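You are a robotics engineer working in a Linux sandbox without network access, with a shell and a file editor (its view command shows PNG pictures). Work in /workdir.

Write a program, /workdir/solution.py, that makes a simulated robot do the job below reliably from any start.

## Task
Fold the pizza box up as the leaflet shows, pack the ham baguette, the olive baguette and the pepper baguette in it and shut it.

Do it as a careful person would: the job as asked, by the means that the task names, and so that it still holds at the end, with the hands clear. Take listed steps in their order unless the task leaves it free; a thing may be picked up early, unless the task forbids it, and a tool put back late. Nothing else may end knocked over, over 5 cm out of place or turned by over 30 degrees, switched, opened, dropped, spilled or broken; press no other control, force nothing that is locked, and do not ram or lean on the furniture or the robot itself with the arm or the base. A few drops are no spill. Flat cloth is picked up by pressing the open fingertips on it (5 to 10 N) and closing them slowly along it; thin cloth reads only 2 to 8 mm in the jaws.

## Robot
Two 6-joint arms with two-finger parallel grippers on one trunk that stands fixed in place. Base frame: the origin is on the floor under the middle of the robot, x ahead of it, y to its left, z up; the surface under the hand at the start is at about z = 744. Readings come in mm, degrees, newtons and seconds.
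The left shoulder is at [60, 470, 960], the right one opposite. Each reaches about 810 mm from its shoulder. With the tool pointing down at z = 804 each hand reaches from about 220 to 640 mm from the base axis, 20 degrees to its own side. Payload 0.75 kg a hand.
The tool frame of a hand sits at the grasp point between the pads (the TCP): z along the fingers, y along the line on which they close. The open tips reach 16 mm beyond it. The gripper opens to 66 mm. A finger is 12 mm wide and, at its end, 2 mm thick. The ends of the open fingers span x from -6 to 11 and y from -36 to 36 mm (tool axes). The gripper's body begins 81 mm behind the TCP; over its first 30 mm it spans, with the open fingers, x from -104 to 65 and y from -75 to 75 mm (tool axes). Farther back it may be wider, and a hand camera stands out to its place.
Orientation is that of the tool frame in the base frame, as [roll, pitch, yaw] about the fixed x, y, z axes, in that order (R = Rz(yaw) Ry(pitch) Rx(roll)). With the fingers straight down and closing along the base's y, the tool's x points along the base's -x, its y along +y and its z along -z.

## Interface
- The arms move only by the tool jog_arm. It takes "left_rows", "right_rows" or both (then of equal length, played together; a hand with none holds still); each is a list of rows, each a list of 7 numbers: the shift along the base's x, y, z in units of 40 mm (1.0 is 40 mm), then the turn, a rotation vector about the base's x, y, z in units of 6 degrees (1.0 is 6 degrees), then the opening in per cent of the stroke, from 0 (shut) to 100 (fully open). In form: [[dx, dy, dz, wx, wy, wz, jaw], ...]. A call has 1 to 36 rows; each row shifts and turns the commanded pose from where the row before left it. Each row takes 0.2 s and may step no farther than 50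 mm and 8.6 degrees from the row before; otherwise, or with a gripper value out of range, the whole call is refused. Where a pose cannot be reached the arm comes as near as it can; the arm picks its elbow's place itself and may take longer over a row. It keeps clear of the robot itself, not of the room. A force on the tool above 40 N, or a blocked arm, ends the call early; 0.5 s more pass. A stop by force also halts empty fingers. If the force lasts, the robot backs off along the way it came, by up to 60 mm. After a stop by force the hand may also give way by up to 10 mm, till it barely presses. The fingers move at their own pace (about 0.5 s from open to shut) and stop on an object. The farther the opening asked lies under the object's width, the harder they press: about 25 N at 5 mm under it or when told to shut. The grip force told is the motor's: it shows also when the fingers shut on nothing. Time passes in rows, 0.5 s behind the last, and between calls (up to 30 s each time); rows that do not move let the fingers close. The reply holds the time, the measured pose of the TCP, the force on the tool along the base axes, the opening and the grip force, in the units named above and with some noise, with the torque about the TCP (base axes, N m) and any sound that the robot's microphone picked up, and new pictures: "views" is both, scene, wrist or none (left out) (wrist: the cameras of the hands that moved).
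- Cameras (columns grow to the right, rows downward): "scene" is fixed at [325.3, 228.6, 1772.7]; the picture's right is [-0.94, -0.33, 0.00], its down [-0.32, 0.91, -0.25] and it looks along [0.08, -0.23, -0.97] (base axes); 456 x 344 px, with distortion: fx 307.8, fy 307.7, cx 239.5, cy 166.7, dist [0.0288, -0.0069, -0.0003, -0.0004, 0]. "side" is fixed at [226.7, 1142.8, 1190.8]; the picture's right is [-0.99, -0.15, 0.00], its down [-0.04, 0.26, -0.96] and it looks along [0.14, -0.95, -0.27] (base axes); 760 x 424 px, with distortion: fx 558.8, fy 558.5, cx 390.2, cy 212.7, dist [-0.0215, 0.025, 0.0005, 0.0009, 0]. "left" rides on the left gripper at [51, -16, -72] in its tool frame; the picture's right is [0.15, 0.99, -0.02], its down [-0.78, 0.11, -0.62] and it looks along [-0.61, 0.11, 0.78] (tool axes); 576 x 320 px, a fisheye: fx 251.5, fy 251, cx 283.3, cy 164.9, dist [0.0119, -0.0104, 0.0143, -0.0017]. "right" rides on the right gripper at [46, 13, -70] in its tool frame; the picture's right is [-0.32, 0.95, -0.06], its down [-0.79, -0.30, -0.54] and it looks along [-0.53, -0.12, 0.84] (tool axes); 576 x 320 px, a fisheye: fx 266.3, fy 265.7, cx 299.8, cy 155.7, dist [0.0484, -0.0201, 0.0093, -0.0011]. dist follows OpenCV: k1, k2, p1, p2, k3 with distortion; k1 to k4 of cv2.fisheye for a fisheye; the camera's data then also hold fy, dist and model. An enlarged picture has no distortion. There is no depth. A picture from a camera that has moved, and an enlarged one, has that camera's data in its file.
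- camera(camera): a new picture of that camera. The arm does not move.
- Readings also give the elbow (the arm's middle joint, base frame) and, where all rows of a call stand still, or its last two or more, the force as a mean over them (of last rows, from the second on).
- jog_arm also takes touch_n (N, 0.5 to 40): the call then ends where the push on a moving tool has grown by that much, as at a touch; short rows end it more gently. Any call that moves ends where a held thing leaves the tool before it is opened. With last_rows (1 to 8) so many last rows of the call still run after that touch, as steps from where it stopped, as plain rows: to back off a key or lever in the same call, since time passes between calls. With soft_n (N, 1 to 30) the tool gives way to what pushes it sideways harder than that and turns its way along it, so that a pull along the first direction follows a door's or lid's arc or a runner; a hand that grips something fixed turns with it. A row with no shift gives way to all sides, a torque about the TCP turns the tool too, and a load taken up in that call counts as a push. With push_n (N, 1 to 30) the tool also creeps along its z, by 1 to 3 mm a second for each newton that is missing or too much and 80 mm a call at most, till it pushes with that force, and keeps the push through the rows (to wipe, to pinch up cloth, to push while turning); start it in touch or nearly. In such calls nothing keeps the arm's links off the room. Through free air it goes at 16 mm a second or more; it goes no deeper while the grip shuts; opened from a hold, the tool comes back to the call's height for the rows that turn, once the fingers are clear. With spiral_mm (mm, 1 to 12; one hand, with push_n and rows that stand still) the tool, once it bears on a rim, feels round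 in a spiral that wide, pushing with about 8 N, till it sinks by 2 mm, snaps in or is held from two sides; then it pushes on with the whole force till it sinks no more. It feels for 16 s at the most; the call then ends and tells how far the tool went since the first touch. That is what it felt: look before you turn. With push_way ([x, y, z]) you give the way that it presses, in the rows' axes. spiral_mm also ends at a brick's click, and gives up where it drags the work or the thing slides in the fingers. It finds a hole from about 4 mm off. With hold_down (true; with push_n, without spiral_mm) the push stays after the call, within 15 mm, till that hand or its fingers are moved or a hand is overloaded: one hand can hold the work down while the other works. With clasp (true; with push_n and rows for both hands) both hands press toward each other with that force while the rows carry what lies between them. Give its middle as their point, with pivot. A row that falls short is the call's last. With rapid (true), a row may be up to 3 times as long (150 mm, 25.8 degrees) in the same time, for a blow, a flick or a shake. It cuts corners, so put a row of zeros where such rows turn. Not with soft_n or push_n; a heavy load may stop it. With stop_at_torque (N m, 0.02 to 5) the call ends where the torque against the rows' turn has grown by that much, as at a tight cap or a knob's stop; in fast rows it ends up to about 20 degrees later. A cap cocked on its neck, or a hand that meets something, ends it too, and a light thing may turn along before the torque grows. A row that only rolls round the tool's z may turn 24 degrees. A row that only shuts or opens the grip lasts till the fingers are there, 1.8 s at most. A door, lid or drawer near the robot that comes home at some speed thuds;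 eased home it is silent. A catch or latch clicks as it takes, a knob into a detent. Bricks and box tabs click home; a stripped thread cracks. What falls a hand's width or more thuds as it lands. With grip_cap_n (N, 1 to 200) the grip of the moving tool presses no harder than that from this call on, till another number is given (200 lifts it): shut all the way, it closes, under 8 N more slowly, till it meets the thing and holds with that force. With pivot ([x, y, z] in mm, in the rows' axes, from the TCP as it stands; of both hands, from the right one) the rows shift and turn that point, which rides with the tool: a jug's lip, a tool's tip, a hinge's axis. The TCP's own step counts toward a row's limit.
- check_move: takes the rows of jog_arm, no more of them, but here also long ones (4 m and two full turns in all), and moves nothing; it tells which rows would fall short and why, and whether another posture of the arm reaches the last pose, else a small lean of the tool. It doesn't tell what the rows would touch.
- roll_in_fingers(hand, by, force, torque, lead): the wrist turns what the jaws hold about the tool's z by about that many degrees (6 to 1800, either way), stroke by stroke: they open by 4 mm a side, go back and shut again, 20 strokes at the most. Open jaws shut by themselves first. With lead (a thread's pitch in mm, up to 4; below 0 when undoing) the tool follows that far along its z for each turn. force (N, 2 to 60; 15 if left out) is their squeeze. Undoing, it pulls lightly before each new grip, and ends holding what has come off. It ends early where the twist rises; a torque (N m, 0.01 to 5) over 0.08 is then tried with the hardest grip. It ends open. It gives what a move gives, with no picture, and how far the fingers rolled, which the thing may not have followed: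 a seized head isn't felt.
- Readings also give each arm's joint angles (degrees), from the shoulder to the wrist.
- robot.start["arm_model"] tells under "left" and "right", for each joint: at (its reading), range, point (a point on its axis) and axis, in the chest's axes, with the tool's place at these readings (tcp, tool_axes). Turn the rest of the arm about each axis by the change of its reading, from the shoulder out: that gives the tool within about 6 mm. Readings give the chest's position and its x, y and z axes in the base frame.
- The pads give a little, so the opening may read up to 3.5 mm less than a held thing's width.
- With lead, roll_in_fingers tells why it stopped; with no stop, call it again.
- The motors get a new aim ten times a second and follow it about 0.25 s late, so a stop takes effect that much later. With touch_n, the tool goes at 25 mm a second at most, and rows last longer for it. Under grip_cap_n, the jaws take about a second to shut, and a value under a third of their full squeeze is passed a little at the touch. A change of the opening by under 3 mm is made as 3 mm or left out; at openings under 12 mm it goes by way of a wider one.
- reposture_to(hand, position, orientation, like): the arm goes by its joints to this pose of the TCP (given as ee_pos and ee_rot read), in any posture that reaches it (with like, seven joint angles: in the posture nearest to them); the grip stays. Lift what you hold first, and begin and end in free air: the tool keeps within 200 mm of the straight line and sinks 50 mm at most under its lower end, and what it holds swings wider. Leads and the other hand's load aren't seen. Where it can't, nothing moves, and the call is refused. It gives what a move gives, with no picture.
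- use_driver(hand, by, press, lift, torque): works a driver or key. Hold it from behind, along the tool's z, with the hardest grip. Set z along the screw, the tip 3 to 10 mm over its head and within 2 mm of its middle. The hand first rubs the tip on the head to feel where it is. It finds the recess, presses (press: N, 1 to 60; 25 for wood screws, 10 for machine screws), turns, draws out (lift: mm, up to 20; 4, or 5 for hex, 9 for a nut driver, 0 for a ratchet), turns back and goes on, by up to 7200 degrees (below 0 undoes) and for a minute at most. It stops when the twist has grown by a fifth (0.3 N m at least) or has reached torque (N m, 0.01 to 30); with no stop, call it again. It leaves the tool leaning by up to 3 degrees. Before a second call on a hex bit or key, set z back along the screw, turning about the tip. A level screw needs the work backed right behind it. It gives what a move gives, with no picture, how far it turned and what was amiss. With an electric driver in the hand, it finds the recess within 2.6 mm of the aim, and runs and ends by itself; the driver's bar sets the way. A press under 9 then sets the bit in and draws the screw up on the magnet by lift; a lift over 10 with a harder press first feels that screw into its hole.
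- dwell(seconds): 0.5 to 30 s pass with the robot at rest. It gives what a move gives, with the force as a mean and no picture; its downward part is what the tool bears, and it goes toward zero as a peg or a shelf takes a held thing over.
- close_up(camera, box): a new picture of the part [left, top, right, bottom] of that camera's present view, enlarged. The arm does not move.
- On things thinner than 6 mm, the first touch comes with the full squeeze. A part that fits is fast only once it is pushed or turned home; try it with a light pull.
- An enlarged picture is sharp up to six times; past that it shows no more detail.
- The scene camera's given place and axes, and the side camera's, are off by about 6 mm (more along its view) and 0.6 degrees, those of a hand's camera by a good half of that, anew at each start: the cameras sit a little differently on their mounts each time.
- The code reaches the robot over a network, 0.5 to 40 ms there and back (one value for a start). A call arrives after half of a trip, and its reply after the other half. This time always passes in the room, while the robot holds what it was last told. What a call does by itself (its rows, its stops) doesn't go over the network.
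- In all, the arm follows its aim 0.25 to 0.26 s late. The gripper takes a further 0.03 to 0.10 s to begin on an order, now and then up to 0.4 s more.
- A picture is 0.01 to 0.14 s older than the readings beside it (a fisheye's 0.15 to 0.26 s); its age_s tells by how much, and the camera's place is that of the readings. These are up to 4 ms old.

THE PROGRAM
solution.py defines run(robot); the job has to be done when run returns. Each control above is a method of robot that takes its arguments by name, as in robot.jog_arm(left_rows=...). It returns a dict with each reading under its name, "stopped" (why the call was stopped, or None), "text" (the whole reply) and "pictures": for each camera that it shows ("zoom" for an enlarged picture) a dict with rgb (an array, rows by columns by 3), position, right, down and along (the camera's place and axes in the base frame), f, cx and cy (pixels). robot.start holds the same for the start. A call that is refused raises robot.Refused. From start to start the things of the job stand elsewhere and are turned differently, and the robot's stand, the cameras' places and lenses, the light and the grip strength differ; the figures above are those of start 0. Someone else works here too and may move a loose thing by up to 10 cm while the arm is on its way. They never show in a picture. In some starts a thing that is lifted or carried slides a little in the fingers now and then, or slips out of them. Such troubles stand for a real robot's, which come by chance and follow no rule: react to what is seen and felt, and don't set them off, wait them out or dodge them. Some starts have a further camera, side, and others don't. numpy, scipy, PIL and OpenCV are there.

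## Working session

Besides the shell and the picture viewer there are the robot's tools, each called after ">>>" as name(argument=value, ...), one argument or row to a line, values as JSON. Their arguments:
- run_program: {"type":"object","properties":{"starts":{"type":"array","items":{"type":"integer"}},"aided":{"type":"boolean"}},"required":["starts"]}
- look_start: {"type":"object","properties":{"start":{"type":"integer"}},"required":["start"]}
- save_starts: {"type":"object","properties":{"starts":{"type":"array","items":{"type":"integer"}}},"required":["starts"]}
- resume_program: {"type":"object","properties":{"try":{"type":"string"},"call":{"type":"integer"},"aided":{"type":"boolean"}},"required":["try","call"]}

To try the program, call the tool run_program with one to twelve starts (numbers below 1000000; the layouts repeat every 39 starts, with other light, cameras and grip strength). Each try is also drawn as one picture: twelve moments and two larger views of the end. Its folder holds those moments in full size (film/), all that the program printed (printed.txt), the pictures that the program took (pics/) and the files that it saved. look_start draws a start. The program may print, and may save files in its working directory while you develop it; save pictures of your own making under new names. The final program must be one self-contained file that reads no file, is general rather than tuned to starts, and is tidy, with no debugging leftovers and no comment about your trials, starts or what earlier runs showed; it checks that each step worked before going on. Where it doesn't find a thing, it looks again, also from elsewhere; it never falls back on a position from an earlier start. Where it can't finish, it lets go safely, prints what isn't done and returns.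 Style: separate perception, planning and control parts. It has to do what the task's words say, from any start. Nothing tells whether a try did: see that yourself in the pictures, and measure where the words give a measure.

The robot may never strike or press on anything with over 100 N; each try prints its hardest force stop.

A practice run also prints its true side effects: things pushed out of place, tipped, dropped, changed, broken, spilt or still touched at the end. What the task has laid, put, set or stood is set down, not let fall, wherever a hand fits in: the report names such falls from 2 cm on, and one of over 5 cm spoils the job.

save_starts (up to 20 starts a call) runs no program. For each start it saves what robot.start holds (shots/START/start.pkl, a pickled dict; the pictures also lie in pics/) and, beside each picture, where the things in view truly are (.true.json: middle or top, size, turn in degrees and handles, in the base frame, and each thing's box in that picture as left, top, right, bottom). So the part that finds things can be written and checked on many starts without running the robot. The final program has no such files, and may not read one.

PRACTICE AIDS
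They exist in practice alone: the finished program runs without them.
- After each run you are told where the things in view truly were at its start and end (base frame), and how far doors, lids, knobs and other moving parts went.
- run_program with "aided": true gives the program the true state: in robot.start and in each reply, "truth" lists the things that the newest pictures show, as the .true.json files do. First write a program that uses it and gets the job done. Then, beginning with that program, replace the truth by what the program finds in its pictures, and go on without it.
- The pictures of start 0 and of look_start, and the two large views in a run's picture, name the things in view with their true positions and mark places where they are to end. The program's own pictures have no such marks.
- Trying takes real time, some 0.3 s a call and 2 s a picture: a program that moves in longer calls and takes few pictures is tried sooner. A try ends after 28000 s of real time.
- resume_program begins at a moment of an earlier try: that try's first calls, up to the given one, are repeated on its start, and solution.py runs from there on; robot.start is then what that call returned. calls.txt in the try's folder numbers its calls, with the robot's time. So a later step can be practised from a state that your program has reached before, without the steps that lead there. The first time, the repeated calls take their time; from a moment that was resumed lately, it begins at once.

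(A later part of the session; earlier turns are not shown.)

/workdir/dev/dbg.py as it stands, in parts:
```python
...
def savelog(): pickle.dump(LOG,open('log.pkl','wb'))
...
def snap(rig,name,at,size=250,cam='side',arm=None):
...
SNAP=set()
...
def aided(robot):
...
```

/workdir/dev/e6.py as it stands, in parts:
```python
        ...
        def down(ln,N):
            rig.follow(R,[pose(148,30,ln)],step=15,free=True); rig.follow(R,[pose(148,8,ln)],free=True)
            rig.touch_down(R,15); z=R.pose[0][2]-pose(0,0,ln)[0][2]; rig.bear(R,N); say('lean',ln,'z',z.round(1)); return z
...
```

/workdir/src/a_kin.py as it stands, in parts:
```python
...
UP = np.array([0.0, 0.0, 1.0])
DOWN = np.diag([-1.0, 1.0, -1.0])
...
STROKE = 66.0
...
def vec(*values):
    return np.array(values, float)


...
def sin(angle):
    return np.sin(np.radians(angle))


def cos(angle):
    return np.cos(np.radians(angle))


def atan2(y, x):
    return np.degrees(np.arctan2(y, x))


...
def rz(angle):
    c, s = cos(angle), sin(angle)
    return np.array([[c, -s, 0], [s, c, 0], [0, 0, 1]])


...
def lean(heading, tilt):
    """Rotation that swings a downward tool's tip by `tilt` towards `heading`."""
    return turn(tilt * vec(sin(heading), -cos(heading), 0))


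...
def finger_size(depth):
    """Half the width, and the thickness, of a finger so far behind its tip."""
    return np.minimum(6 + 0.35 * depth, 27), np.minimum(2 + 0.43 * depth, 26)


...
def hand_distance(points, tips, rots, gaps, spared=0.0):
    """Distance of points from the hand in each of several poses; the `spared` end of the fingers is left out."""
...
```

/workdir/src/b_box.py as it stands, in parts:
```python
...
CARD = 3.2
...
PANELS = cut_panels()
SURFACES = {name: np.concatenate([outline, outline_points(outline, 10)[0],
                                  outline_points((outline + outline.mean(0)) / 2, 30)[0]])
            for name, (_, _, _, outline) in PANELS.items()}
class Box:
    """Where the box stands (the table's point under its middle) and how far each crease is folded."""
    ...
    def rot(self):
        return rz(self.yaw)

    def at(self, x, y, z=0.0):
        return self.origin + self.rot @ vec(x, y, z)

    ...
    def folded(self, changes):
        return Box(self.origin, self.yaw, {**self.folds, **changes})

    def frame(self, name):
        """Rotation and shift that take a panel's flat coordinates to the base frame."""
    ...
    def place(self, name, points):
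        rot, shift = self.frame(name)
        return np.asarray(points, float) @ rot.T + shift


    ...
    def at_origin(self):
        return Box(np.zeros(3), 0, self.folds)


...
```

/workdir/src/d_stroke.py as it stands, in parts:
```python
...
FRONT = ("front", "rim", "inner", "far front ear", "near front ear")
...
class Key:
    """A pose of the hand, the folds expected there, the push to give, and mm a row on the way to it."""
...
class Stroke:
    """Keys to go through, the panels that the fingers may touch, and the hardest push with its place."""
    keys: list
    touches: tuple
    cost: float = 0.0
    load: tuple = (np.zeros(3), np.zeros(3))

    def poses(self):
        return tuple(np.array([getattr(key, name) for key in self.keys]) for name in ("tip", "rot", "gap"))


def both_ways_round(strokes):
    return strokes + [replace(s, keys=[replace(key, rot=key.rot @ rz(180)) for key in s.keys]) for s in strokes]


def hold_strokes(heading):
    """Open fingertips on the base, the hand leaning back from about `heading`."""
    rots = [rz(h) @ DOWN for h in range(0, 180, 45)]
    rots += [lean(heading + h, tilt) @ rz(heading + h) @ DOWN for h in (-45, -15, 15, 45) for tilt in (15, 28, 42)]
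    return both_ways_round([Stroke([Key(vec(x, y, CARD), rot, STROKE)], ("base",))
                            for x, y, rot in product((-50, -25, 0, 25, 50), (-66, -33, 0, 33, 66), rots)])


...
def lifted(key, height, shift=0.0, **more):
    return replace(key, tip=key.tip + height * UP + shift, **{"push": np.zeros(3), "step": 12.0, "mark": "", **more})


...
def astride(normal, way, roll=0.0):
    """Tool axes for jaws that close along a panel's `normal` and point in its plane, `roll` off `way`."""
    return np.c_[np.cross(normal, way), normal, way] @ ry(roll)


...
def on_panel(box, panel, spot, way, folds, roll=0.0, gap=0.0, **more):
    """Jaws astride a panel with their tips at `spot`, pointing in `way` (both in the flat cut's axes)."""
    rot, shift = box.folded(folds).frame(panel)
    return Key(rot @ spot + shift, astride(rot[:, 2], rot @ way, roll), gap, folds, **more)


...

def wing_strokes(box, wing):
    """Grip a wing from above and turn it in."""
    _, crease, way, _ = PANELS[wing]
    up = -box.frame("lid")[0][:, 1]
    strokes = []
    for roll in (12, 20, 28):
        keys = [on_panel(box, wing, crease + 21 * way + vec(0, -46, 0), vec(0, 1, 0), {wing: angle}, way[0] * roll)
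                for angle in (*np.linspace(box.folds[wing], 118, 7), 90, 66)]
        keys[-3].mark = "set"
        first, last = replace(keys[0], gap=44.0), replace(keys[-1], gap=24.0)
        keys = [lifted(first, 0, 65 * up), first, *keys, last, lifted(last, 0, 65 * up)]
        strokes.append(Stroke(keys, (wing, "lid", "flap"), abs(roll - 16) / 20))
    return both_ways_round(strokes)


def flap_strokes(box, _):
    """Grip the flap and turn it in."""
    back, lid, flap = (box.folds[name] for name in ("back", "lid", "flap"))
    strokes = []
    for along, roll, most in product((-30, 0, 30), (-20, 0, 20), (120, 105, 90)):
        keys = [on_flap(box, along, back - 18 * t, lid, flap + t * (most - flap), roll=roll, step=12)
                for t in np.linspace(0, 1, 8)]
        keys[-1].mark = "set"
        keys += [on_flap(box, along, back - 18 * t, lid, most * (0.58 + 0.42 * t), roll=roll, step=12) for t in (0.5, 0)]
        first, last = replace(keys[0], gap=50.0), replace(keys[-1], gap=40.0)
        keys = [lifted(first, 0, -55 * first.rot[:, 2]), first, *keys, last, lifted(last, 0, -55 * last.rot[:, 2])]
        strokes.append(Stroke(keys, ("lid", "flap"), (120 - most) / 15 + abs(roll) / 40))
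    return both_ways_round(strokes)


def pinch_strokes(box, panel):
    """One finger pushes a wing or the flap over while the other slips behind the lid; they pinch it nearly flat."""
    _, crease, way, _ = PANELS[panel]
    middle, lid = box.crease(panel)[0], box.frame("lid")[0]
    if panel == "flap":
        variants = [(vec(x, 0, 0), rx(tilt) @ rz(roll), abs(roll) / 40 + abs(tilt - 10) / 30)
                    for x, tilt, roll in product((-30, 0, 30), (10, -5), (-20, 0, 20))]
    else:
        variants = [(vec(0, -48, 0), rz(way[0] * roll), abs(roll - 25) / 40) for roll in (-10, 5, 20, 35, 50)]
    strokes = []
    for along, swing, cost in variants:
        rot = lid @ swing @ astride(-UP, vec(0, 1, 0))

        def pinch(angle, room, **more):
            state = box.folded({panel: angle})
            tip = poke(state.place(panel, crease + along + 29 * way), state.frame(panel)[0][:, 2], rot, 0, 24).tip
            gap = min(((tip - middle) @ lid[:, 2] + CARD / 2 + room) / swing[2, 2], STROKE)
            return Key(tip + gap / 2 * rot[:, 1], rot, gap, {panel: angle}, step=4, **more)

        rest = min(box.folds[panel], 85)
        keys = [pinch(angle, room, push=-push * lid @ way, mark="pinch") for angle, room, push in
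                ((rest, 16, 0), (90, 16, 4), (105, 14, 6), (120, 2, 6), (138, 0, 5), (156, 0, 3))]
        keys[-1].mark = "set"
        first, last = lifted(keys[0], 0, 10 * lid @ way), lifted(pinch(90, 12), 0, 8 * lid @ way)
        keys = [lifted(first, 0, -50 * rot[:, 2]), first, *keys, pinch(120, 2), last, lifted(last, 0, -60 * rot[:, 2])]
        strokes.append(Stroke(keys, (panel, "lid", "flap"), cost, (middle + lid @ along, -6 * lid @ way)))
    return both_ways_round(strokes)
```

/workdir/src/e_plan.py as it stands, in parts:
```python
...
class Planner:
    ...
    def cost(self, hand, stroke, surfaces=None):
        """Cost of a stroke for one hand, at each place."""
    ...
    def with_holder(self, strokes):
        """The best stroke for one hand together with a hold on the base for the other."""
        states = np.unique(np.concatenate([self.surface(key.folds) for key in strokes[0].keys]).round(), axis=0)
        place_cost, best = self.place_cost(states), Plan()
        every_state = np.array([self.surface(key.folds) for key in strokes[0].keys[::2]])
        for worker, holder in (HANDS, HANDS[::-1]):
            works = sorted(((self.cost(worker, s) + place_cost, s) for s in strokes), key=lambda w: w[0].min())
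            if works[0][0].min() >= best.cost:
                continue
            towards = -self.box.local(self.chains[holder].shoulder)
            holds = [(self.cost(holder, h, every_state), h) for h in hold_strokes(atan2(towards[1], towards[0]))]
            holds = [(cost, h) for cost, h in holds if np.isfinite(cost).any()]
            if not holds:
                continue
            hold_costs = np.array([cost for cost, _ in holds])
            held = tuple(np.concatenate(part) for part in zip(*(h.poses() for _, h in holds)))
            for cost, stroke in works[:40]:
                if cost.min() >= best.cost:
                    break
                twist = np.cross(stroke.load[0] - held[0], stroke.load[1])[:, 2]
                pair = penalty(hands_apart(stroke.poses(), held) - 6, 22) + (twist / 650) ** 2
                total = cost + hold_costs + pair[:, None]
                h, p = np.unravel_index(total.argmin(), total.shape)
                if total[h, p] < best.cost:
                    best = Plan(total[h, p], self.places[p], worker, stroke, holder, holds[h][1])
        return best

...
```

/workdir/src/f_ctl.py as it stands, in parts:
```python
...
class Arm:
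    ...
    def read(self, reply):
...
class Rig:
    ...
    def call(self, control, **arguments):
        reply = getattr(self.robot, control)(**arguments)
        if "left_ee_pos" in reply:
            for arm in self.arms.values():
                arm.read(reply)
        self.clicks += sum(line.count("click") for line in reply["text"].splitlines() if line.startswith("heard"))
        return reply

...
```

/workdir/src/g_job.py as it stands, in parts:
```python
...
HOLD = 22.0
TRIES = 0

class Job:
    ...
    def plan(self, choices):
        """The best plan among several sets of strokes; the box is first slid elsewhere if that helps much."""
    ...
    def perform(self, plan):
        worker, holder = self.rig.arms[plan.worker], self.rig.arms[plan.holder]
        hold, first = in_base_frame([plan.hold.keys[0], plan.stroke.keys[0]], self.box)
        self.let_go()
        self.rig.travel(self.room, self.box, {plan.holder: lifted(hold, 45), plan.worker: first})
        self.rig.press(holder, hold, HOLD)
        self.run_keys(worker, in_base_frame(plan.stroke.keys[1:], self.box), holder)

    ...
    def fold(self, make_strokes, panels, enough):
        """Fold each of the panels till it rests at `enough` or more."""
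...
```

```bash
cd /workdir && ./last 3 500 | grep -v "touch\|rolled" | cut -c1-200
```

```text
runs/044_start12
 plan near wing P=1 0.3s 3.3 [356. -9.] 11 right sc0.1 [-122. -251.] hold [-25. -66.] [-0.2 -0.4]
 plan far wing P=1 0.3s 3.4 [356. -9.] 11 right sc0.5 [ 127. -252.] hold [-25. -66.] [-0.2 -0.4]
 plan near wing P=868 2.0s 3.3 [356. -9.] 11 right sc0.1 [-122. -251.] hold [-25. -66.] [-0.2 -0.4]
 plan far wing P=868 1.8s 3.4 [356. -9.] 11 right sc0.5 [ 127. -252.] hold [-25. -66.] [-0.2 -0.4]
154 pinch t426 box=357,-10,11 Rs=89 Ls=89 Rbe=94 Lbe=93 fw=90 wt=79 iw=100 bw=34 Rw=62 | -2 0 -0 w36 g0 p0
155 pinch t427 Rw=78 | -1 -1 -0 w47 g0 p4
156 pinch t428 Rw=90 | -1 -0 0 w47 g0 p6
157 pinch t430 box=356,-11,12 Rw=94 | -3 -0 0 w32 g0 p6
158 pinch t431 box=355,-11,14 lid=-2 Rw=96 | -5 0 -3 w25 g1 p5
159 set t432 box=354,-12,16 bw=36 Rw=97 | -6 1 -2 w18 g1 p3
160 set box 354,-12,16 Rs=88.6 Ls=88.6 Rbe=94.1 Lbe=93.1 fw=89.5 wt=79.3 iw=99.7 bw=36.3 lid=-1.5 Rw=97.3 flap=-1.3
162 end t440 box=353,-12,17 bw=33 Rw=62 | 0 -1 1 w43 g0 p0
 plan near wing P=1 0.3s 3.2 [353. -12.] 17 right sc0.1 [-122. -255.] hold [-25. -66.] [-0.2 -0.4]
 plan far wing P=1 0.3s 3.6 [353. -12.] 17 right sc0.5 [ 127. -256.] hold [-25. -66.] [-0.2 -0.4]
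 plan near wing P=909 2.1s 3.2 [353. -12.] 17 right sc0.1 [-122. -255.] hold [-25. -66.] [-0.2 -0.4]
 plan far wing P=909 1.9s 3.6 [353. -12.] 17 right sc0.5 [ 127. -256.] hold [-25. -66.] [-0.2 -0.4]
167 pinch t452 box=353,-13,17 | 0 -1 -1 w38 g0 p0
168 pinch t454 Rw=80 | -0 -1 -0 w45 g0 p4
169 pinch t454 bw=30 Rw=84 | 0 -1 -0 w45 g0 p6
170 pinch t456 bw=34 Rw=58 | 2 -2 2 w32 g0 p6
171 pinch t457 | 3 -2 -0 w24 g0 p5
172 set t458 | 0 -1 1 w17 g0 p3
173 set box 353,-13,17 Rs=88.6 Ls=88.7 Rbe=94.1 Lbe=93.1 fw=89.5 wt=79.4 iw=99.7 bw=35 lid=-1.5 Rw=58.5 flap=-1.3
175 end t467 Rw=53 | -0 0 0 w43 g0 p0
176 end box 353,-13,17 Rs=88.6 Ls=88.7 Rbe=94.1 Lbe=93.1 fw=89.5 wt=79.4 iw=99.6 bw=33.3 lid=-1.6 Rw=52.9 flap=-1.3
    job.fold(pinch_strokes,('near wing','far wing'),84)
    ~~~~~~~~^^^^^^^^^^^^^^^^^^^^^^^^^^^^^^^^^^^^^^^^^^^
  File "solution.py", line 1128, in fold
    raise Trouble(f"the {left[0]} panel does not stay folded")
<run_path>.Trouble: the near wing panel does not stay folded
```

View /tmp/m.png

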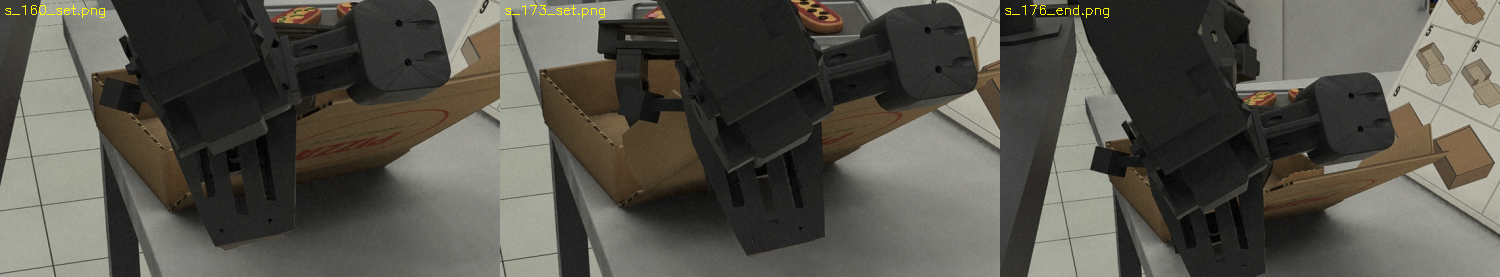

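```bash
cd /workdir && cat > /tmp/t.py <<'E'
exec(''.join(open(f'/workdir/src/{n}.py').read() for n in('a_kin','b_box','d_stroke')))
box=Box([0,0,0],0).folded({'back':35,'far wing':87})
g=lambda x0,x1,y0,y1:np.array([(x,y,CARD/2) for x in np.arange(x0,x1,3) for y in np.arange(y0,y1,3)])
lid=box.place('lid',g(-87,87,-326,-145)); flap=box.place('flap',g(-75,75,-365,-326)); ow=box.place('far wing',SURFACES['far wing'])
wing='near wing';_,crease,way,_=PANELS[wing]
for lever,y in((28,-46),(30,-52)):
  for roll in(20,28,35,42,50,60,90):
    o=[]
    for a in(135,145,150,155):
        k=on_panel(box,wing,crease+lever*way+vec(0,y,0),vec(0,1,0),{wing:a},way[0]*roll,gap=3.)
        o.append([round(hand_distance(P,k.tip[None],k.rot[None],vec(3.)).min()) for P in(lid,flap,ow)])
    print(lever,y,roll,o)
E
./py /tmp/t.py
```

```text
28 -46 20 [[0, -3, 48], [-4, -8, 50], [-6, -10, 49], [-8, -12, 46]]
28 -46 28 [[4, 0, 46], [-1, -8, 44], [-3, -8, 43], [-7, -10, 39]]
28 -46 35 [[7, 0, 40], [1, -9, 41], [-2, -12, 36], [-5, -12, 31]]
28 -46 42 [[8, 2, 35], [4, -9, 31], [0, -12, 27], [-3, -12, 23]]
28 -46 50 [[8, 4, 30], [3, -9, 22], [-3, -12, 21], [-2, -12, 13]]
28 -46 60 [[8, 9, 22], [2, -4, 9], [-6, -11, 7], [-12, -12, 8]]
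28 -46 90 [[12, 24, 22], [6, 17, 9], [-3, 17, 8], [-12, 17, 6]]
30 -52 20 [[3, -2, 48], [-1, -6, 50], [-4, -9, 49], [-6, -12, 46]]
30 -52 28 [[6, 3, 46], [1, -4, 45], [-2, -6, 43], [-4, -9, 40]]
30 -52 35 [[8, 5, 40], [4, -6, 41], [0, -11, 36], [-3, -10, 33]]
30 -52 42 [[9, 5, 35], [6, -7, 34], [2, -12, 29], [-1, -12, 25]]
30 -52 50 [[9, 7, 30], [6, -6, 22], [1, -12, 25], [1, -12, 14]]
30 -52 60 [[10, 10, 22], [5, -3, 12], [-4, -10, 9], [-11, -12, 8]]
30 -52 90 [[13, 26, 22], [8, 11, 9], [-1, 11, 7], [-11, 11, 6]]
```

```bash
cd /workdir && python3 - <<'E'
p='src/d_stroke.py'; s=open(p).read()
a=s.index('def pinch_strokes')
s=s[:a]+'''def pinch_strokes(box, panel):
    """One finger pushes a wing or the flap over while the other bears behind the lid; they pinch it nearly flat."""
    middle, axes = box.crease(panel)
    out, inside = axes[:, 0], axes[:, 2]
    if panel == "flap":
        crease, variants = axes[:, 1], product((-30, 0, 30), (70, 90, 110), (0.4, 0.2, 0))
    else:
        crease, variants = box.frame("lid")[0][:, 1], product([-54], (-5, 10, 25, 40), (1, 0.7, 0.4))
    strokes = []
    for along, roll, part in variants:
        lead = max(finger_size(depth)[0] * abs(cos(roll)) - depth * sin(roll) for depth in (0, 18))

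        def pinch(reach, height, room, skew, push=0.0, **more):
            normal = cos(part * skew) * inside + sin(part * skew) * out
            across = cos(part * skew) * out - sin(part * skew) * inside
            gap = min((height + CARD / 2 + room) / cos(part * skew), STROKE)
            tip = middle + along * crease + reach * out + height * inside + lead * across - gap / 2 * normal
            folds = {panel: max(atan2(height, reach), box.folds[panel])}
            return Key(tip, astride(normal, cos(roll) * crease - sin(roll) * across), gap, folds, -push * out, 4, **more)

        first = pinch(26, 28, 16, 45)
        keys = [first, pinch(6, 25, 8, 45, mark="p"), pinch(-8, 25, 3, 30, 3, mark="p"), pinch(-23, 24, 0, 4, 4, mark="p"),
                pinch(-26, 12, 0, 0, 1, mark="set"), pinch(-20, 26, 3, 8), pinch(0, 26, 8, 35), first]
        away = lifted(first, 0, -(50 + 45 * abs(cos(roll))) * first.rot[:, 2])
        strokes.append(Stroke([away, *keys, away], (panel, "lid", "flap"), 1 - part + (roll < 0),
                              (middle + along * crease, -5 * out)))
    return both_ways_round(strokes)
'''
a=s.index('def wing_strokes'); b=s.index('def flap_strokes')
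s=s[:a]+'''def wing_strokes(box, wing):
    """Grip a wing from the flap's end and turn it in."""
    _, crease, way, _ = PANELS[wing]
    strokes = []
    for start, most in product((0, 15), (134, 124)):
        keys = [on_panel(box, wing, crease + 27 * way + vec(0, -48, 0), vec(0, 1, 0), {wing: angle},
                         way[0] * np.interp(angle, (20, 110), (start, 26)))
                for angle in (*np.linspace(box.folds[wing], most, 7), 100, 0.58 * most)]
        keys[-3].mark = "set"
        first, last = replace(keys[0], gap=50.0), replace(keys[-1], gap=30.0)
        keys = [lifted(first, 0, -65 * first.rot[:, 2]), first, *keys, last, lifted(last, 0, -65 * last.rot[:, 2])]
        strokes.append(Stroke(keys, (wing, "lid", "flap"), (134 - most) / 10 + (15 - start) / 30))
    return both_ways_round(strokes)


'''+s[b:]
open(p,'w').write(s)
E
cat > dev/e18.py <<'E'
def run(robot):
    try:
        job=aided(robot)
        job.fold(wing_strokes,('near wing','far wing'),60)
        job.fold(pinch_strokes,('near wing','far wing'),84)
        job.fold(flap_strokes,('flap',),45)
        job.fold(pinch_strokes,('flap',),84)
    finally:
        snap(job.rig,'end',job.box.at(0,-100,100),500); snap(job.rig,'end',0,cam='right'); savelog()
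E
RES=043:135 ./mk dev/e18.py && T=40 ./dry | cut -c1-100
```

```text
dry ok 186 calls 150 s
 plan near wing P=1 0.3s 1.5 [357.  -6.] 12 right sc1.0 [-114. -251.] hold [-50.   0.] [0. 0.]
 plan far wing P=1 0.3s 1.6 [357.  -6.] 12 right sc1.5 [ 114. -251.] hold [-50.   0.] [0. 0.]
 plan far wing P=1 0.3s 1.6 [357.  -6.] 12 right sc1.5 [ 114. -251.] hold [-50.   0.] [0. 0.]
 plan near wing P=1 0.5s 2.2 [357.  -6.] 12 right sc0.0 [ -94. -256.] hold [-25. -66.] [-0.2 -0.4]
 plan far wing P=1 0.3s 3.7 [357.  -6.] 12 right sc0.0 [  97. -257.] hold [-25. -66.] [-0.2 -0.4]
 plan far wing P=1 0.3s 3.7 [357.  -6.] 12 right sc0.0 [  97. -257.] hold [-25. -66.] [-0.2 -0.4]
 plan far wing P=876 2.4s 3.5 [357.  -6.] -6 right sc0.0 [  94. -255.] hold [-25. -66.] [-0.2 -0.4]
 plan lid P=1 0.3s 0.0 [357.  -6.] 12 right sc0.0 [ -30. -296.] hold [-50.   0.] [0. 0.]
 plan flap P=1 0.3s 0.6 [357.  -6.] 12 right sc0.6 [   0. -330.] hold [  0. -33.] [-0.1 -0.2]
```

>>> resume_program(
  try="043_start12",
  call=135,
  aided=true,
)

```text
start 12: the program crashed; ended at 468 s after 37 calls; force stops 0; side effects: order box is still touched; picture: runs/045_start12/film.png
truly, at the start (base frame, mm): pizza box middle [404.0, -52.0, 733.0], turned -177.0 degrees; ham baguette middle [377.0, 336.0, 745.0], turned 61.0 degrees; pizza box inside top [404.0, -53.0, 734.0], turned -177.0 degrees; olive baguette middle [536.0, 302.0, 745.0], turned -81.0 degrees; pepper baguette middle [449.0, 300.0, 745.0], turned -126.0 degrees; pizza box right side middle [289.0, -58.0, 733.0], turned to 0.0 degrees (shut 90.0, open 0.0); pizza box right front ear middle [281.0, 64.0, 733.0], turned to -0.0 degrees (shut 90.0, open 0.0); pizza box right back ear middle [296.0, -178.0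, 733.0], turned to 0.0 degrees (shut 90.0, open 0.0); baking tray middle [466.0, 314.0, 737.0], turned 85.0 degrees; pizza box front wall middle [397.0, 69.0, 733.0], turned to -0.0 degrees (shut 90.0, open 0.0); pizza box back wall middle [411.0, -172.0, 733.0], turned to -0.0 degrees (shut 90.0, open 0.0); pizza box wall top middle [395.0, 96.0, 733.0], turned to -0.0 degrees (shut 90.0, open 0.0); pizza box inner wall middle [394.0, 123.0, 733.0], turned to 0.0 degrees (shut 90.0, open 0.0); pizza box left side middle [519.0, -45.0, 733.0], turned to 0.0 degrees (shut 90.0, open 0.0); pizza box right lid wing middle [313.0, -297.0, 733.0], turned to 0.0 degrees (shut 90.0, open 0.0); pizza box left front ear middle [512.0, 78.0, 733.0], turned to -0.0 degrees (shut 90.0, open 0.0)
truly, at the end (base frame, mm): pizza box middle [360.0, -15.0, 733.0], turned -168.0 degrees; ham baguette middle [377.0, 336.0, 745.0], turned 61.0 degrees; pizza box inside top [360.0, -17.0, 734.0], turned -168.0 degrees; olive baguette middle [536.0, 302.0, 745.0], turned -81.0 degrees; pepper baguette middle [449.0, 300.0, 745.0], turned -126.0 degrees; pizza box right back ear middle [315.0, -118.0, 757.0], turned to 94.1 degrees (shut 90.0, open 0.0); pizza box back wall middle [384.0, -129.0, 746.0], turned to 34.8 degrees (shut 90.0, open 0.0); pizza box left back ear middle [442.0, -91.0, 757.0], turned to 93.1 degrees (shut 90.0, open 0.0); pizza box right side middle [269.0, -35.0, 757.0], turned to 88.6 degrees (shut 90.0, open 0.0); pizza box left side middle [450.0, 4.0, 757.0], turned to 88.7 degrees (shut 90.0, open 0.0); pizza box lid flap middle [424.0, -313.0, 872.0], turned to -1.3 degrees (shut 90.0, open 0.0); pizza box inner wall middle [341.0, 72.0, 758.0], turned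 to 99.6 degrees (shut 90.0, open 0.0); pizza box right lid wing middle [317.0, -234.0, 828.0], turned to 88.9 degrees (shut 90.0, open 0.0); pizza box wall top middle [340.0, 76.0, 781.0], turned to 79.4 degrees (shut 90.0, open 0.0); pizza box lid middle [404.0, -223.0, 811.0], turned to -1.1 degrees (shut 90.0, open 0.0); pizza box left front ear middle [401.0, 89.0, 757.0], turned to 89.6 degrees (shut 90.0, open 0.0)
truly, parts that move: pizza box right side turns from 90 (shut) to 0 (open) degrees: 0 at the start, 0 to 88.6 on the way, 88.6 at the end; pizza box right front ear turns from 90 (shut) to 0 (open) degrees: -0 at the start, -0 to -0 on the way, -0 at the end; pizza box right back ear turns from 90 (shut) to 0 (open) degrees: 0 at the start, 0 to 94.2 on the way, 94.1 at the end; pizza box front wall turns from 90 (shut) to 0 (open) degrees: -0 at the start, -0 to 89.5 on the way, 89.5 at the end; pizza box back wall turns from 90 (shut) to 0 (open) degrees: -0 at the start, -0 to 89.8 on the way, 34.8 at the end; pizza box wall top turns from 90 (shut) to 0 (open) degrees: -0 at the start, -0 to 79.4 on the way, 79.4 at the end; pizza box inner wall turns from 90 (shut) to 0 (open) degrees: 0 at the start, 0 to 99.7 on the way, 99.6 at the end; pizza box left side turns from 90 (shut) to 0 (open) degrees: 0 at the start, 0 to 88.7 on the way, 88.7 at the end
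Traceback (most recent call last):
  File "solution.py", line 1235, in run
    job.fold(pinch_strokes,('near wing','far wing'),84)
    ~~~~~~~~^^^^^^^^^^^^^^^^^^^^^^^^^^^^^^^^^^^^^^^^^^^
  File "solution.py", line 1128, in fold
    raise Trouble(f"the {left[0]} panel does not stay folded")
<run_path>.Trouble: the near wing panel does not stay folded
```

```bash
cd /workdir && ./last 3 560 | grep -v "touch\|rolled\|^ plan" | cut -c1-200
```

```text
runs/045_start12
140 set t372 box=357,-8,12 Rs=89 Ls=89 Lfe=90 Rbe=94 fw=90 wt=79 iw=100 bw=32 lid=3 Rw=120 | 2 0 1 w2 g33 p0
142 end t382 Lbe=93 bw=36 Rw=70 | -1 -1 0 w30 g0 p0
147 set t399 box=358,-12,11 bw=39 Lw=123 flap=-3 | 3 -1 2 w2 g33 p0
149 end t409 bw=36 Lw=71 flap=-1 | -0 -1 0 w30 g0 p0
154 p t426 box=359,-14,11 lid=-2 Rw=73 | -1 0 -2 w49 g0 p0
155 p t427 bw=38 Rw=93 | -2 1 -1 w34 g0 p3
156 p t429 Rw=121 | -3 1 -2 w25 g1 p4
157 set t430 Rw=141 | -3 1 -2 w15 g5 p1
159 end t440 bw=36 Rw=83 | -0 -0 -1 w65 g0 p0
164 p t451 box=360,-15,12 | -1 -0 -2 w49 g0 p0
165 p t453 Rw=97 | -1 0 -0 w34 g1 p3
166 p t455 box=360,-16,12 Rw=124 | -2 1 -0 w25 g0 p4
 # 167 ['stopped in row 2 (right hand): the held thing left the tool; the commanded pose is now the measured one']
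168 set t458 Rw=149 | -2 1 -1 w12 g5 p1
170 end t468 box=360,-15,12 Rw=89 | -2 1 -2 w64 g0 p0
171 end box 360,-15,12 Rs=88.6 Ls=88.7 Rbe=94.1 Lbe=93.1 fw=89.5 wt=79.4 iw=99.6 bw=34.8 lid=-1.1 Rw=88.9 flap=-1.3
172 end box 360,-15,12 Rs=88.6 Ls=88.7 Lfe=89.6 Rbe=94.1 Lbe=93.1 wt=79.4 iw=99.6 bw=34.8 lid=-1.1 Rw=88.9 flap=-1.3
    job.fold(pinch_strokes,('near wing','far wing'),84)
    ~~~~~~~~^^^^^^^^^^^^^^^^^^^^^^^^^^^^^^^^^^^^^^^^^^^
  File "solution.py", line 1128, in fold
    raise Trouble(f"the {left[0]} panel does not stay folded")
<run_path>.Trouble: the near wing panel does not stay folded
```

View /tmp/m.png

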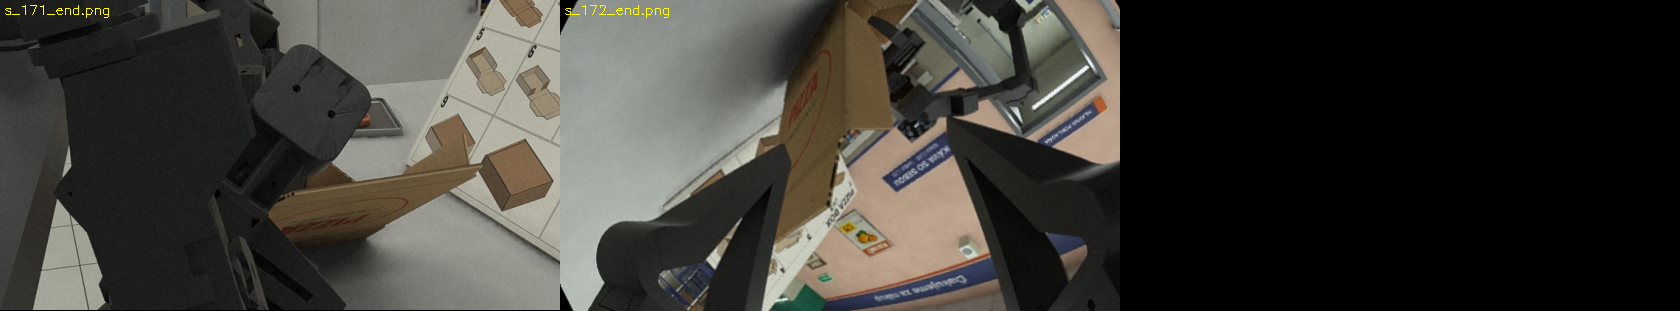

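```bash
cd /workdir && python3 - <<'E'
p='src/d_stroke.py'; s=open(p).read()
s=s.replace('pinch(-23, 24, 0, 4, 4, mark="p"),\n                pinch(-26, 12, 0, 0, 1, mark="set")','pinch(-25, 24, 0, 4, 5, mark="p"),\n                pinch(-28, 7, 0, 0, 2, mark="set")')
s+='''

def stop_strokes(_):
    """Open fingertips on the table before the front wall, the hand leaning away from the box."""
    strokes = []
    for x, tilt, roll in product((-45, -20, 0, 20, 45), (35, 48, 60), (0,)):
        rot = lean(-90, tilt) @ rz(90) @ DOWN
        strokes.append(Stroke([Key(vec(x, 101 + 6 * cos(tilt), 6 * sin(tilt)), rot, STROKE)], FRONT, abs(x) / 60))
    return both_ways_round(strokes)


def lid_strokes(box, _):
    """Fork the lid's front corner, swing it over till the flap is behind the front wall, and press it down."""
    rest = box.folds["back"], box.folds["lid"]
    strokes = []
    for along, last in product((-40, -20, 0, 20, 40), (100, 92)):
        def fork(back, lid, slope, lever, gap, **more):
            folds = {"back": back, "lid": lid}
            tip = box.folded(folds).place("lid", PANELS["flap"][1] + vec(along, lever, -CARD / 2))
            rot = astride(vec(0, sin(slope), cos(slope)), vec(0, cos(slope), -sin(slope)))
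            return Key(tip + gap / 2 * rot[:, 1], rot, gap, folds, **{"step": 12, "mark": "p", **more})

        first = fork(*rest, sum(rest) - 12, 24, STROKE)
        first = lifted(first, 0, -10 * first.rot[:, 1])
        keys = [lifted(first, 0, -55 * first.rot[:, 2]), first, fork(62, rest[1] + 6, 38, 24, 58),
                fork(84, 14 + rest[1] / 2, 54, 24, 38), fork(89, 32, 72, 26, 37), fork(89, 52, 88, 28, 37),
                fork(89, 68, last, 30, 37, step=6), fork(89, 82, last, 32, 36, step=4),
                fork(89, 85, 72, 30, 36, step=6), fork(89, 86, 75, 26, 0, step=6),
                fork(90, 90, 80, 22, 0, step=3, push=-10 * UP, mark="set")]
        keys += [lifted(keys[-1], 10, step=2, mark="p"), lifted(keys[-1], 50, step=4)]
        strokes.append(Stroke(keys, ("lid", "flap", *FRONT), abs(along) / 40 + (100 - last) / 16, holds=stop_strokes))
    return both_ways_round(strokes)
'''
s=s.replace("    load: tuple = (np.zeros(3), np.zeros(3))\n","    load: tuple = (np.zeros(3), np.zeros(3))\n    holds: object = None\n")
open(p,'w').write(s)
p='src/e_plan.py'; s=open(p).read()
s=s.replace("holds = [(self.cost(holder, h, every_state), h) for h in hold_strokes(atan2(towards[1], towards[0]))]","holds = (strokes[0].holds or hold_strokes)(atan2(towards[1], towards[0]))\n            holds = [(self.cost(holder, h, every_state), h) for h in holds]")
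open(p,'w').write(s)
p='src/g_job.py'; s=open(p).read()
s=s.replace("TRIES = 0","TRIES = 1")
open(p,'w').write(s)
E
cat > dev/e18.py <<'E'
def run(robot):
    try:
        job=aided(robot)
        job.fold(pinch_strokes,('near wing','far wing'),84)
        job.fold(flap_strokes,('flap',),45)
        job.fold(pinch_strokes,('flap',),84)
        snap(job.rig,'end',job.box.at(0,-100,100),500); SNAP.add('p')
        job.perform(job.plan([lid_strokes(job.box.at_origin(),0)]))
        job.rig.call('dwell',seconds=10)
    finally:
        snap(job.rig,'end',job.box.at(0,-100,100),500); savelog()
E
RES=045:170 ./mk dev/e18.py && T=40 ./dry | cut -c1-100
```

```text
dry ok 216 calls 134 s
 plan far wing P=1 0.3s 3.7 [359. -14.] 12 right sc0.0 [  97. -258.] hold [-25. -66.] [-0.2 -0.4]
 plan far wing P=896 2.3s 3.5 [359. -14.] -6 right sc0.0 [  94. -256.] hold [ 25. -66.] [ 0.3 -0.4]
 plan lid P=1 0.3s 0.0 [359. -14.] 12 right sc0.0 [ -30. -297.] hold [-50.   0.] [0. 0.]
 plan flap P=1 0.3s 0.6 [359. -14.] 12 right sc0.6 [   0. -330.] hold [  0. -33.] [-0.1 -0.2]
 plan lid P=1 0.0s 4.9 [359. -14.] 12 right sc1.5 [ -40. -287.] hold [ 45. 105.] [ 0.  -0.7]
 plan lid P=786 0.5s 4.1 [443. -89.] 12 right sc1.0 [ -40. -287.] hold [ 45.  105.9] [ 0.  -0.6]
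 plan lid P=1 0.0s 2.4 [443. -89.] 12 right sc1.0 [ -40. -287.] hold [ 45.  105.9] [ 0.  -0.6]
```

```bash
cd /workdir && sed -i "s/job.plan(\[lid_strokes(job.box.at_origin(),0)\])/Planner(job.rig.chains,job.room,job.box).with_holder(lid_strokes(job.box.at_origin(),0))/" dev/e18.py && RES=045:170 ./mk dev/e18.py && T=40 ./dry | head -1
```

```text
dry ok 214 calls 120 s
```

>>> resume_program(
  try="045_start12",
  call=170,
  aided=true,
)

```text
start 12: the program ran to its end; ended at 600 s after 55 calls; force stops 0; side effects: order box lid is still touched; picture: runs/046_start12/film.png
truly, at the start (base frame, mm): pizza box middle [404.0, -52.0, 733.0], turned -177.0 degrees; ham baguette middle [377.0, 336.0, 745.0], turned 61.0 degrees; pizza box inside top [404.0, -53.0, 734.0], turned -177.0 degrees; olive baguette middle [536.0, 302.0, 745.0], turned -81.0 degrees; pepper baguette middle [449.0, 300.0, 745.0], turned -126.0 degrees; pizza box right side middle [289.0, -58.0, 733.0], turned to 0.0 degrees (shut 90.0, open 0.0); pizza box right front ear middle [281.0, 64.0, 733.0], turned to -0.0 degrees (shut 90.0, open 0.0); pizza box right back ear middle [296.0, -178.0, 733.0], turned to 0.0 degrees (shut 90.0, open 0.0); baking tray middle [466.0, 314.0, 737.0], turned 85.0 degrees; pizza box front wall middle [397.0, 69.0, 733.0], turned to -0.0 degrees (shut 90.0, open 0.0); pizza box back wall middle [411.0, -172.0, 733.0], turned to -0.0 degrees (shut 90.0, open 0.0); pizza box wall top middle [395.0, 96.0, 733.0], turned to -0.0 degrees (shut 90.0, open 0.0); pizza box inner wall middle [394.0, 123.0, 733.0], turned to 0.0 degrees (shut 90.0, open 0.0); pizza box left side middle [519.0, -45.0, 733.0], turned to 0.0 degrees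 (shut 90.0, open 0.0); pizza box right lid wing middle [313.0, -297.0, 733.0], turned to 0.0 degrees (shut 90.0, open 0.0); pizza box left front ear middle [512.0, 78.0, 733.0], turned to -0.0 degrees (shut 90.0, open 0.0)
truly, at the end (base frame, mm): pizza box middle [363.0, -24.0, 733.0], turned -171.0 degrees; ham baguette middle [377.0, 336.0, 745.0], turned 61.0 degrees; pizza box inside top [364.0, -25.0, 734.0], turned -171.0 degrees; olive baguette middle [536.0, 302.0, 745.0], turned -81.0 degrees; pepper baguette middle [449.0, 300.0, 745.0], turned -126.0 degrees; pizza box left front ear middle [410.0, 79.0, 757.0], turned to 89.6 degrees (shut 90.0, open 0.0); pizza box front wall middle [348.0, 72.0, 757.0], turned to 89.5 degrees (shut 90.0, open 0.0); pizza box inner wall middle [349.0, 65.0, 758.0], turned to 99.6 degrees (shut 90.0, open 0.0); pizza box lid flap middle [351.0, 51.0, 820.0], turned to 100.7 degrees (shut 90.0, open 0.0); pizza box wall top middle [348.0, 69.0, 781.0], turned to 79.4 degrees (shut 90.0, open 0.0); pizza box lid middle [365.0, -37.0, 810.0], turned to 75.7 degrees (shut 90.0, open 0.0); pizza box right lid wing middle [278.0, -42.0, 793.0], turned to 88.8 degrees (shut 90.0, open 0.0); pizza box right front ear middle [287.0, 59.0, 757.0], turned to 89.6 degrees (shut 90.0, open 0.0); pizza box right side middle [273.0, -38.0, 757.0], turned to 89.6 degrees (shut 90.0, open 0.0); pizza box left side middle [454.0, -9.0, 757.0], turned to 89.5 degrees (shut 90.0, open 0.0); pizza box left lid wing middle [447.0, -14.0, 793.0], turned to 97.6 degrees (shut 90.0, open 0.0)
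truly, parts that move: pizza box right side turns from 90 (shut) to 0 (open) degrees: 0 at the start, 0 to 89.6 on the way, 89.6 at the end; pizza box right front ear turns from 90 (shut) to 0 (open) degrees: -0 at the start, -0 to 89.9 on the way, 89.6 at the end; pizza box right back ear turns from 90 (shut) to 0 (open) degrees: 0 at the start, 0 to 94.2 on the way, 94.1 at the end; pizza box front wall turns from 90 (shut) to 0 (open) degrees: -0 at the start, -0 to 89.5 on the way, 89.5 at the end; pizza box back wall turns from 90 (shut) to 0 (open) degrees: -0 at the start, -0 to 39.8 on the way, 27.5 at the end; pizza box wall top turns from 90 (shut) to 0 (open) degrees: -0 at the start, -0 to 79.4 on the way, 79.4 at the end; pizza box inner wall turns from 90 (shut) to 0 (open) degrees: 0 at the start, 0 to 99.7 on the way, 99.6 at the end; pizza box left side turns from 90 (shut) to 0 (open) degrees: 0 at the start, 0 to 89.5 on the way, 89.5 at the end
```

```bash
cd /workdir && ./last 4 420 | grep -v "touch\|rolled\|^ plan\| p box " | cut -c1-200
```

```text
runs/046_start12
175 p t485 box=361,-20,13 Rs=89 Ls=89 Rbe=94 Lbe=93 fw=90 wt=79 iw=100 bw=35 Lw=82 | 4 -0 1 w49 g1 p0
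176 p t486 box=361,-20,12 bw=38 Lw=112 | 3 1 2 w35 g1 p3
177 p t488 box=362,-21,12 Lw=139 | 3 0 1 w25 g2 p5
178 set t489 Lw=166 | 3 -0 1 w9 g5 p2
180 end t500 box=361,-21,12 Rfe=90 bw=34 Lw=98 | 0 1 -1 w65 g0 p0
185 set t516 box=363,-24,12 bw=19 Rw=89 flap=119 | 2 -8 2 w2 g33 p0
187 end t525 bw=29 flap=69 | 1 -0 -0 w40 g0 p0
192 p t539 box=365,-27,12 flap=90 | 2 -2 1 w37 g0 p0
193 p t540 flap=115 | 2 -2 2 w30 g1 p3
194 p t542 flap=144 | 1 -1 2 w25 g1 p5
195 set t543 flap=164 | 1 -1 -0 w13 g2 p2
197 end t553 Lfe=90 flap=101 | 1 -0 1 w48 g0 p0
198 end box 365,-27,12 Rs=88.7 Ls=88.7 Rfe=89.6 Lfe=89.6 Rbe=94.1 Lbe=93.1 fw=89.5 wt=79.4 iw=99.6 bw=27.6 flap=101
203 p t565 box=365,-24,12 t4 lid=2 | 1 -1 0 w60 g0 p0
205 p t567 box=367,-23,11 t1 lid=7 flap=106 | 1 -1 -1 w38 g0 p0
207 p t569 box=365,-23,10 lid=28 flap=103 | 1 -2 1 w38 g0 p0
209 p t571 box=366,-23,10 lid=48 | 2 -1 2 w38 g0 p0
211 p t573 box=366,-24,10 lid=65 | 2 0 2 w37 g0 p0
213 p t575 box=366,-27,10 lid=79 flap=101 | 2 -1 2 w37 g0 p0
215 p t577 box=365,-27,10 lid=82 | 3 -1 4 w37 g0 p0
217 p t578 box=364,-25,10 lid=84 | 2 -1 1 w0 g26 p0
219 set t580 box=363,-24,9 lid=92 | 1 -6 -7 w0 g25 p10
221 p t587 lid=87 | 2 -0 3 w0 g25 p0
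223 end t589 lid=76 | 2 -0 3 w0 g26 p0
225 end box 363,-24,9 Rs=89.6 Ls=89.5 Rfe=89.6 Lfe=89.6 fw=89.5 wt=79.4 iw=99.6 lid=75.7 Lw=97.6 Rw=88.8 flap=101
```

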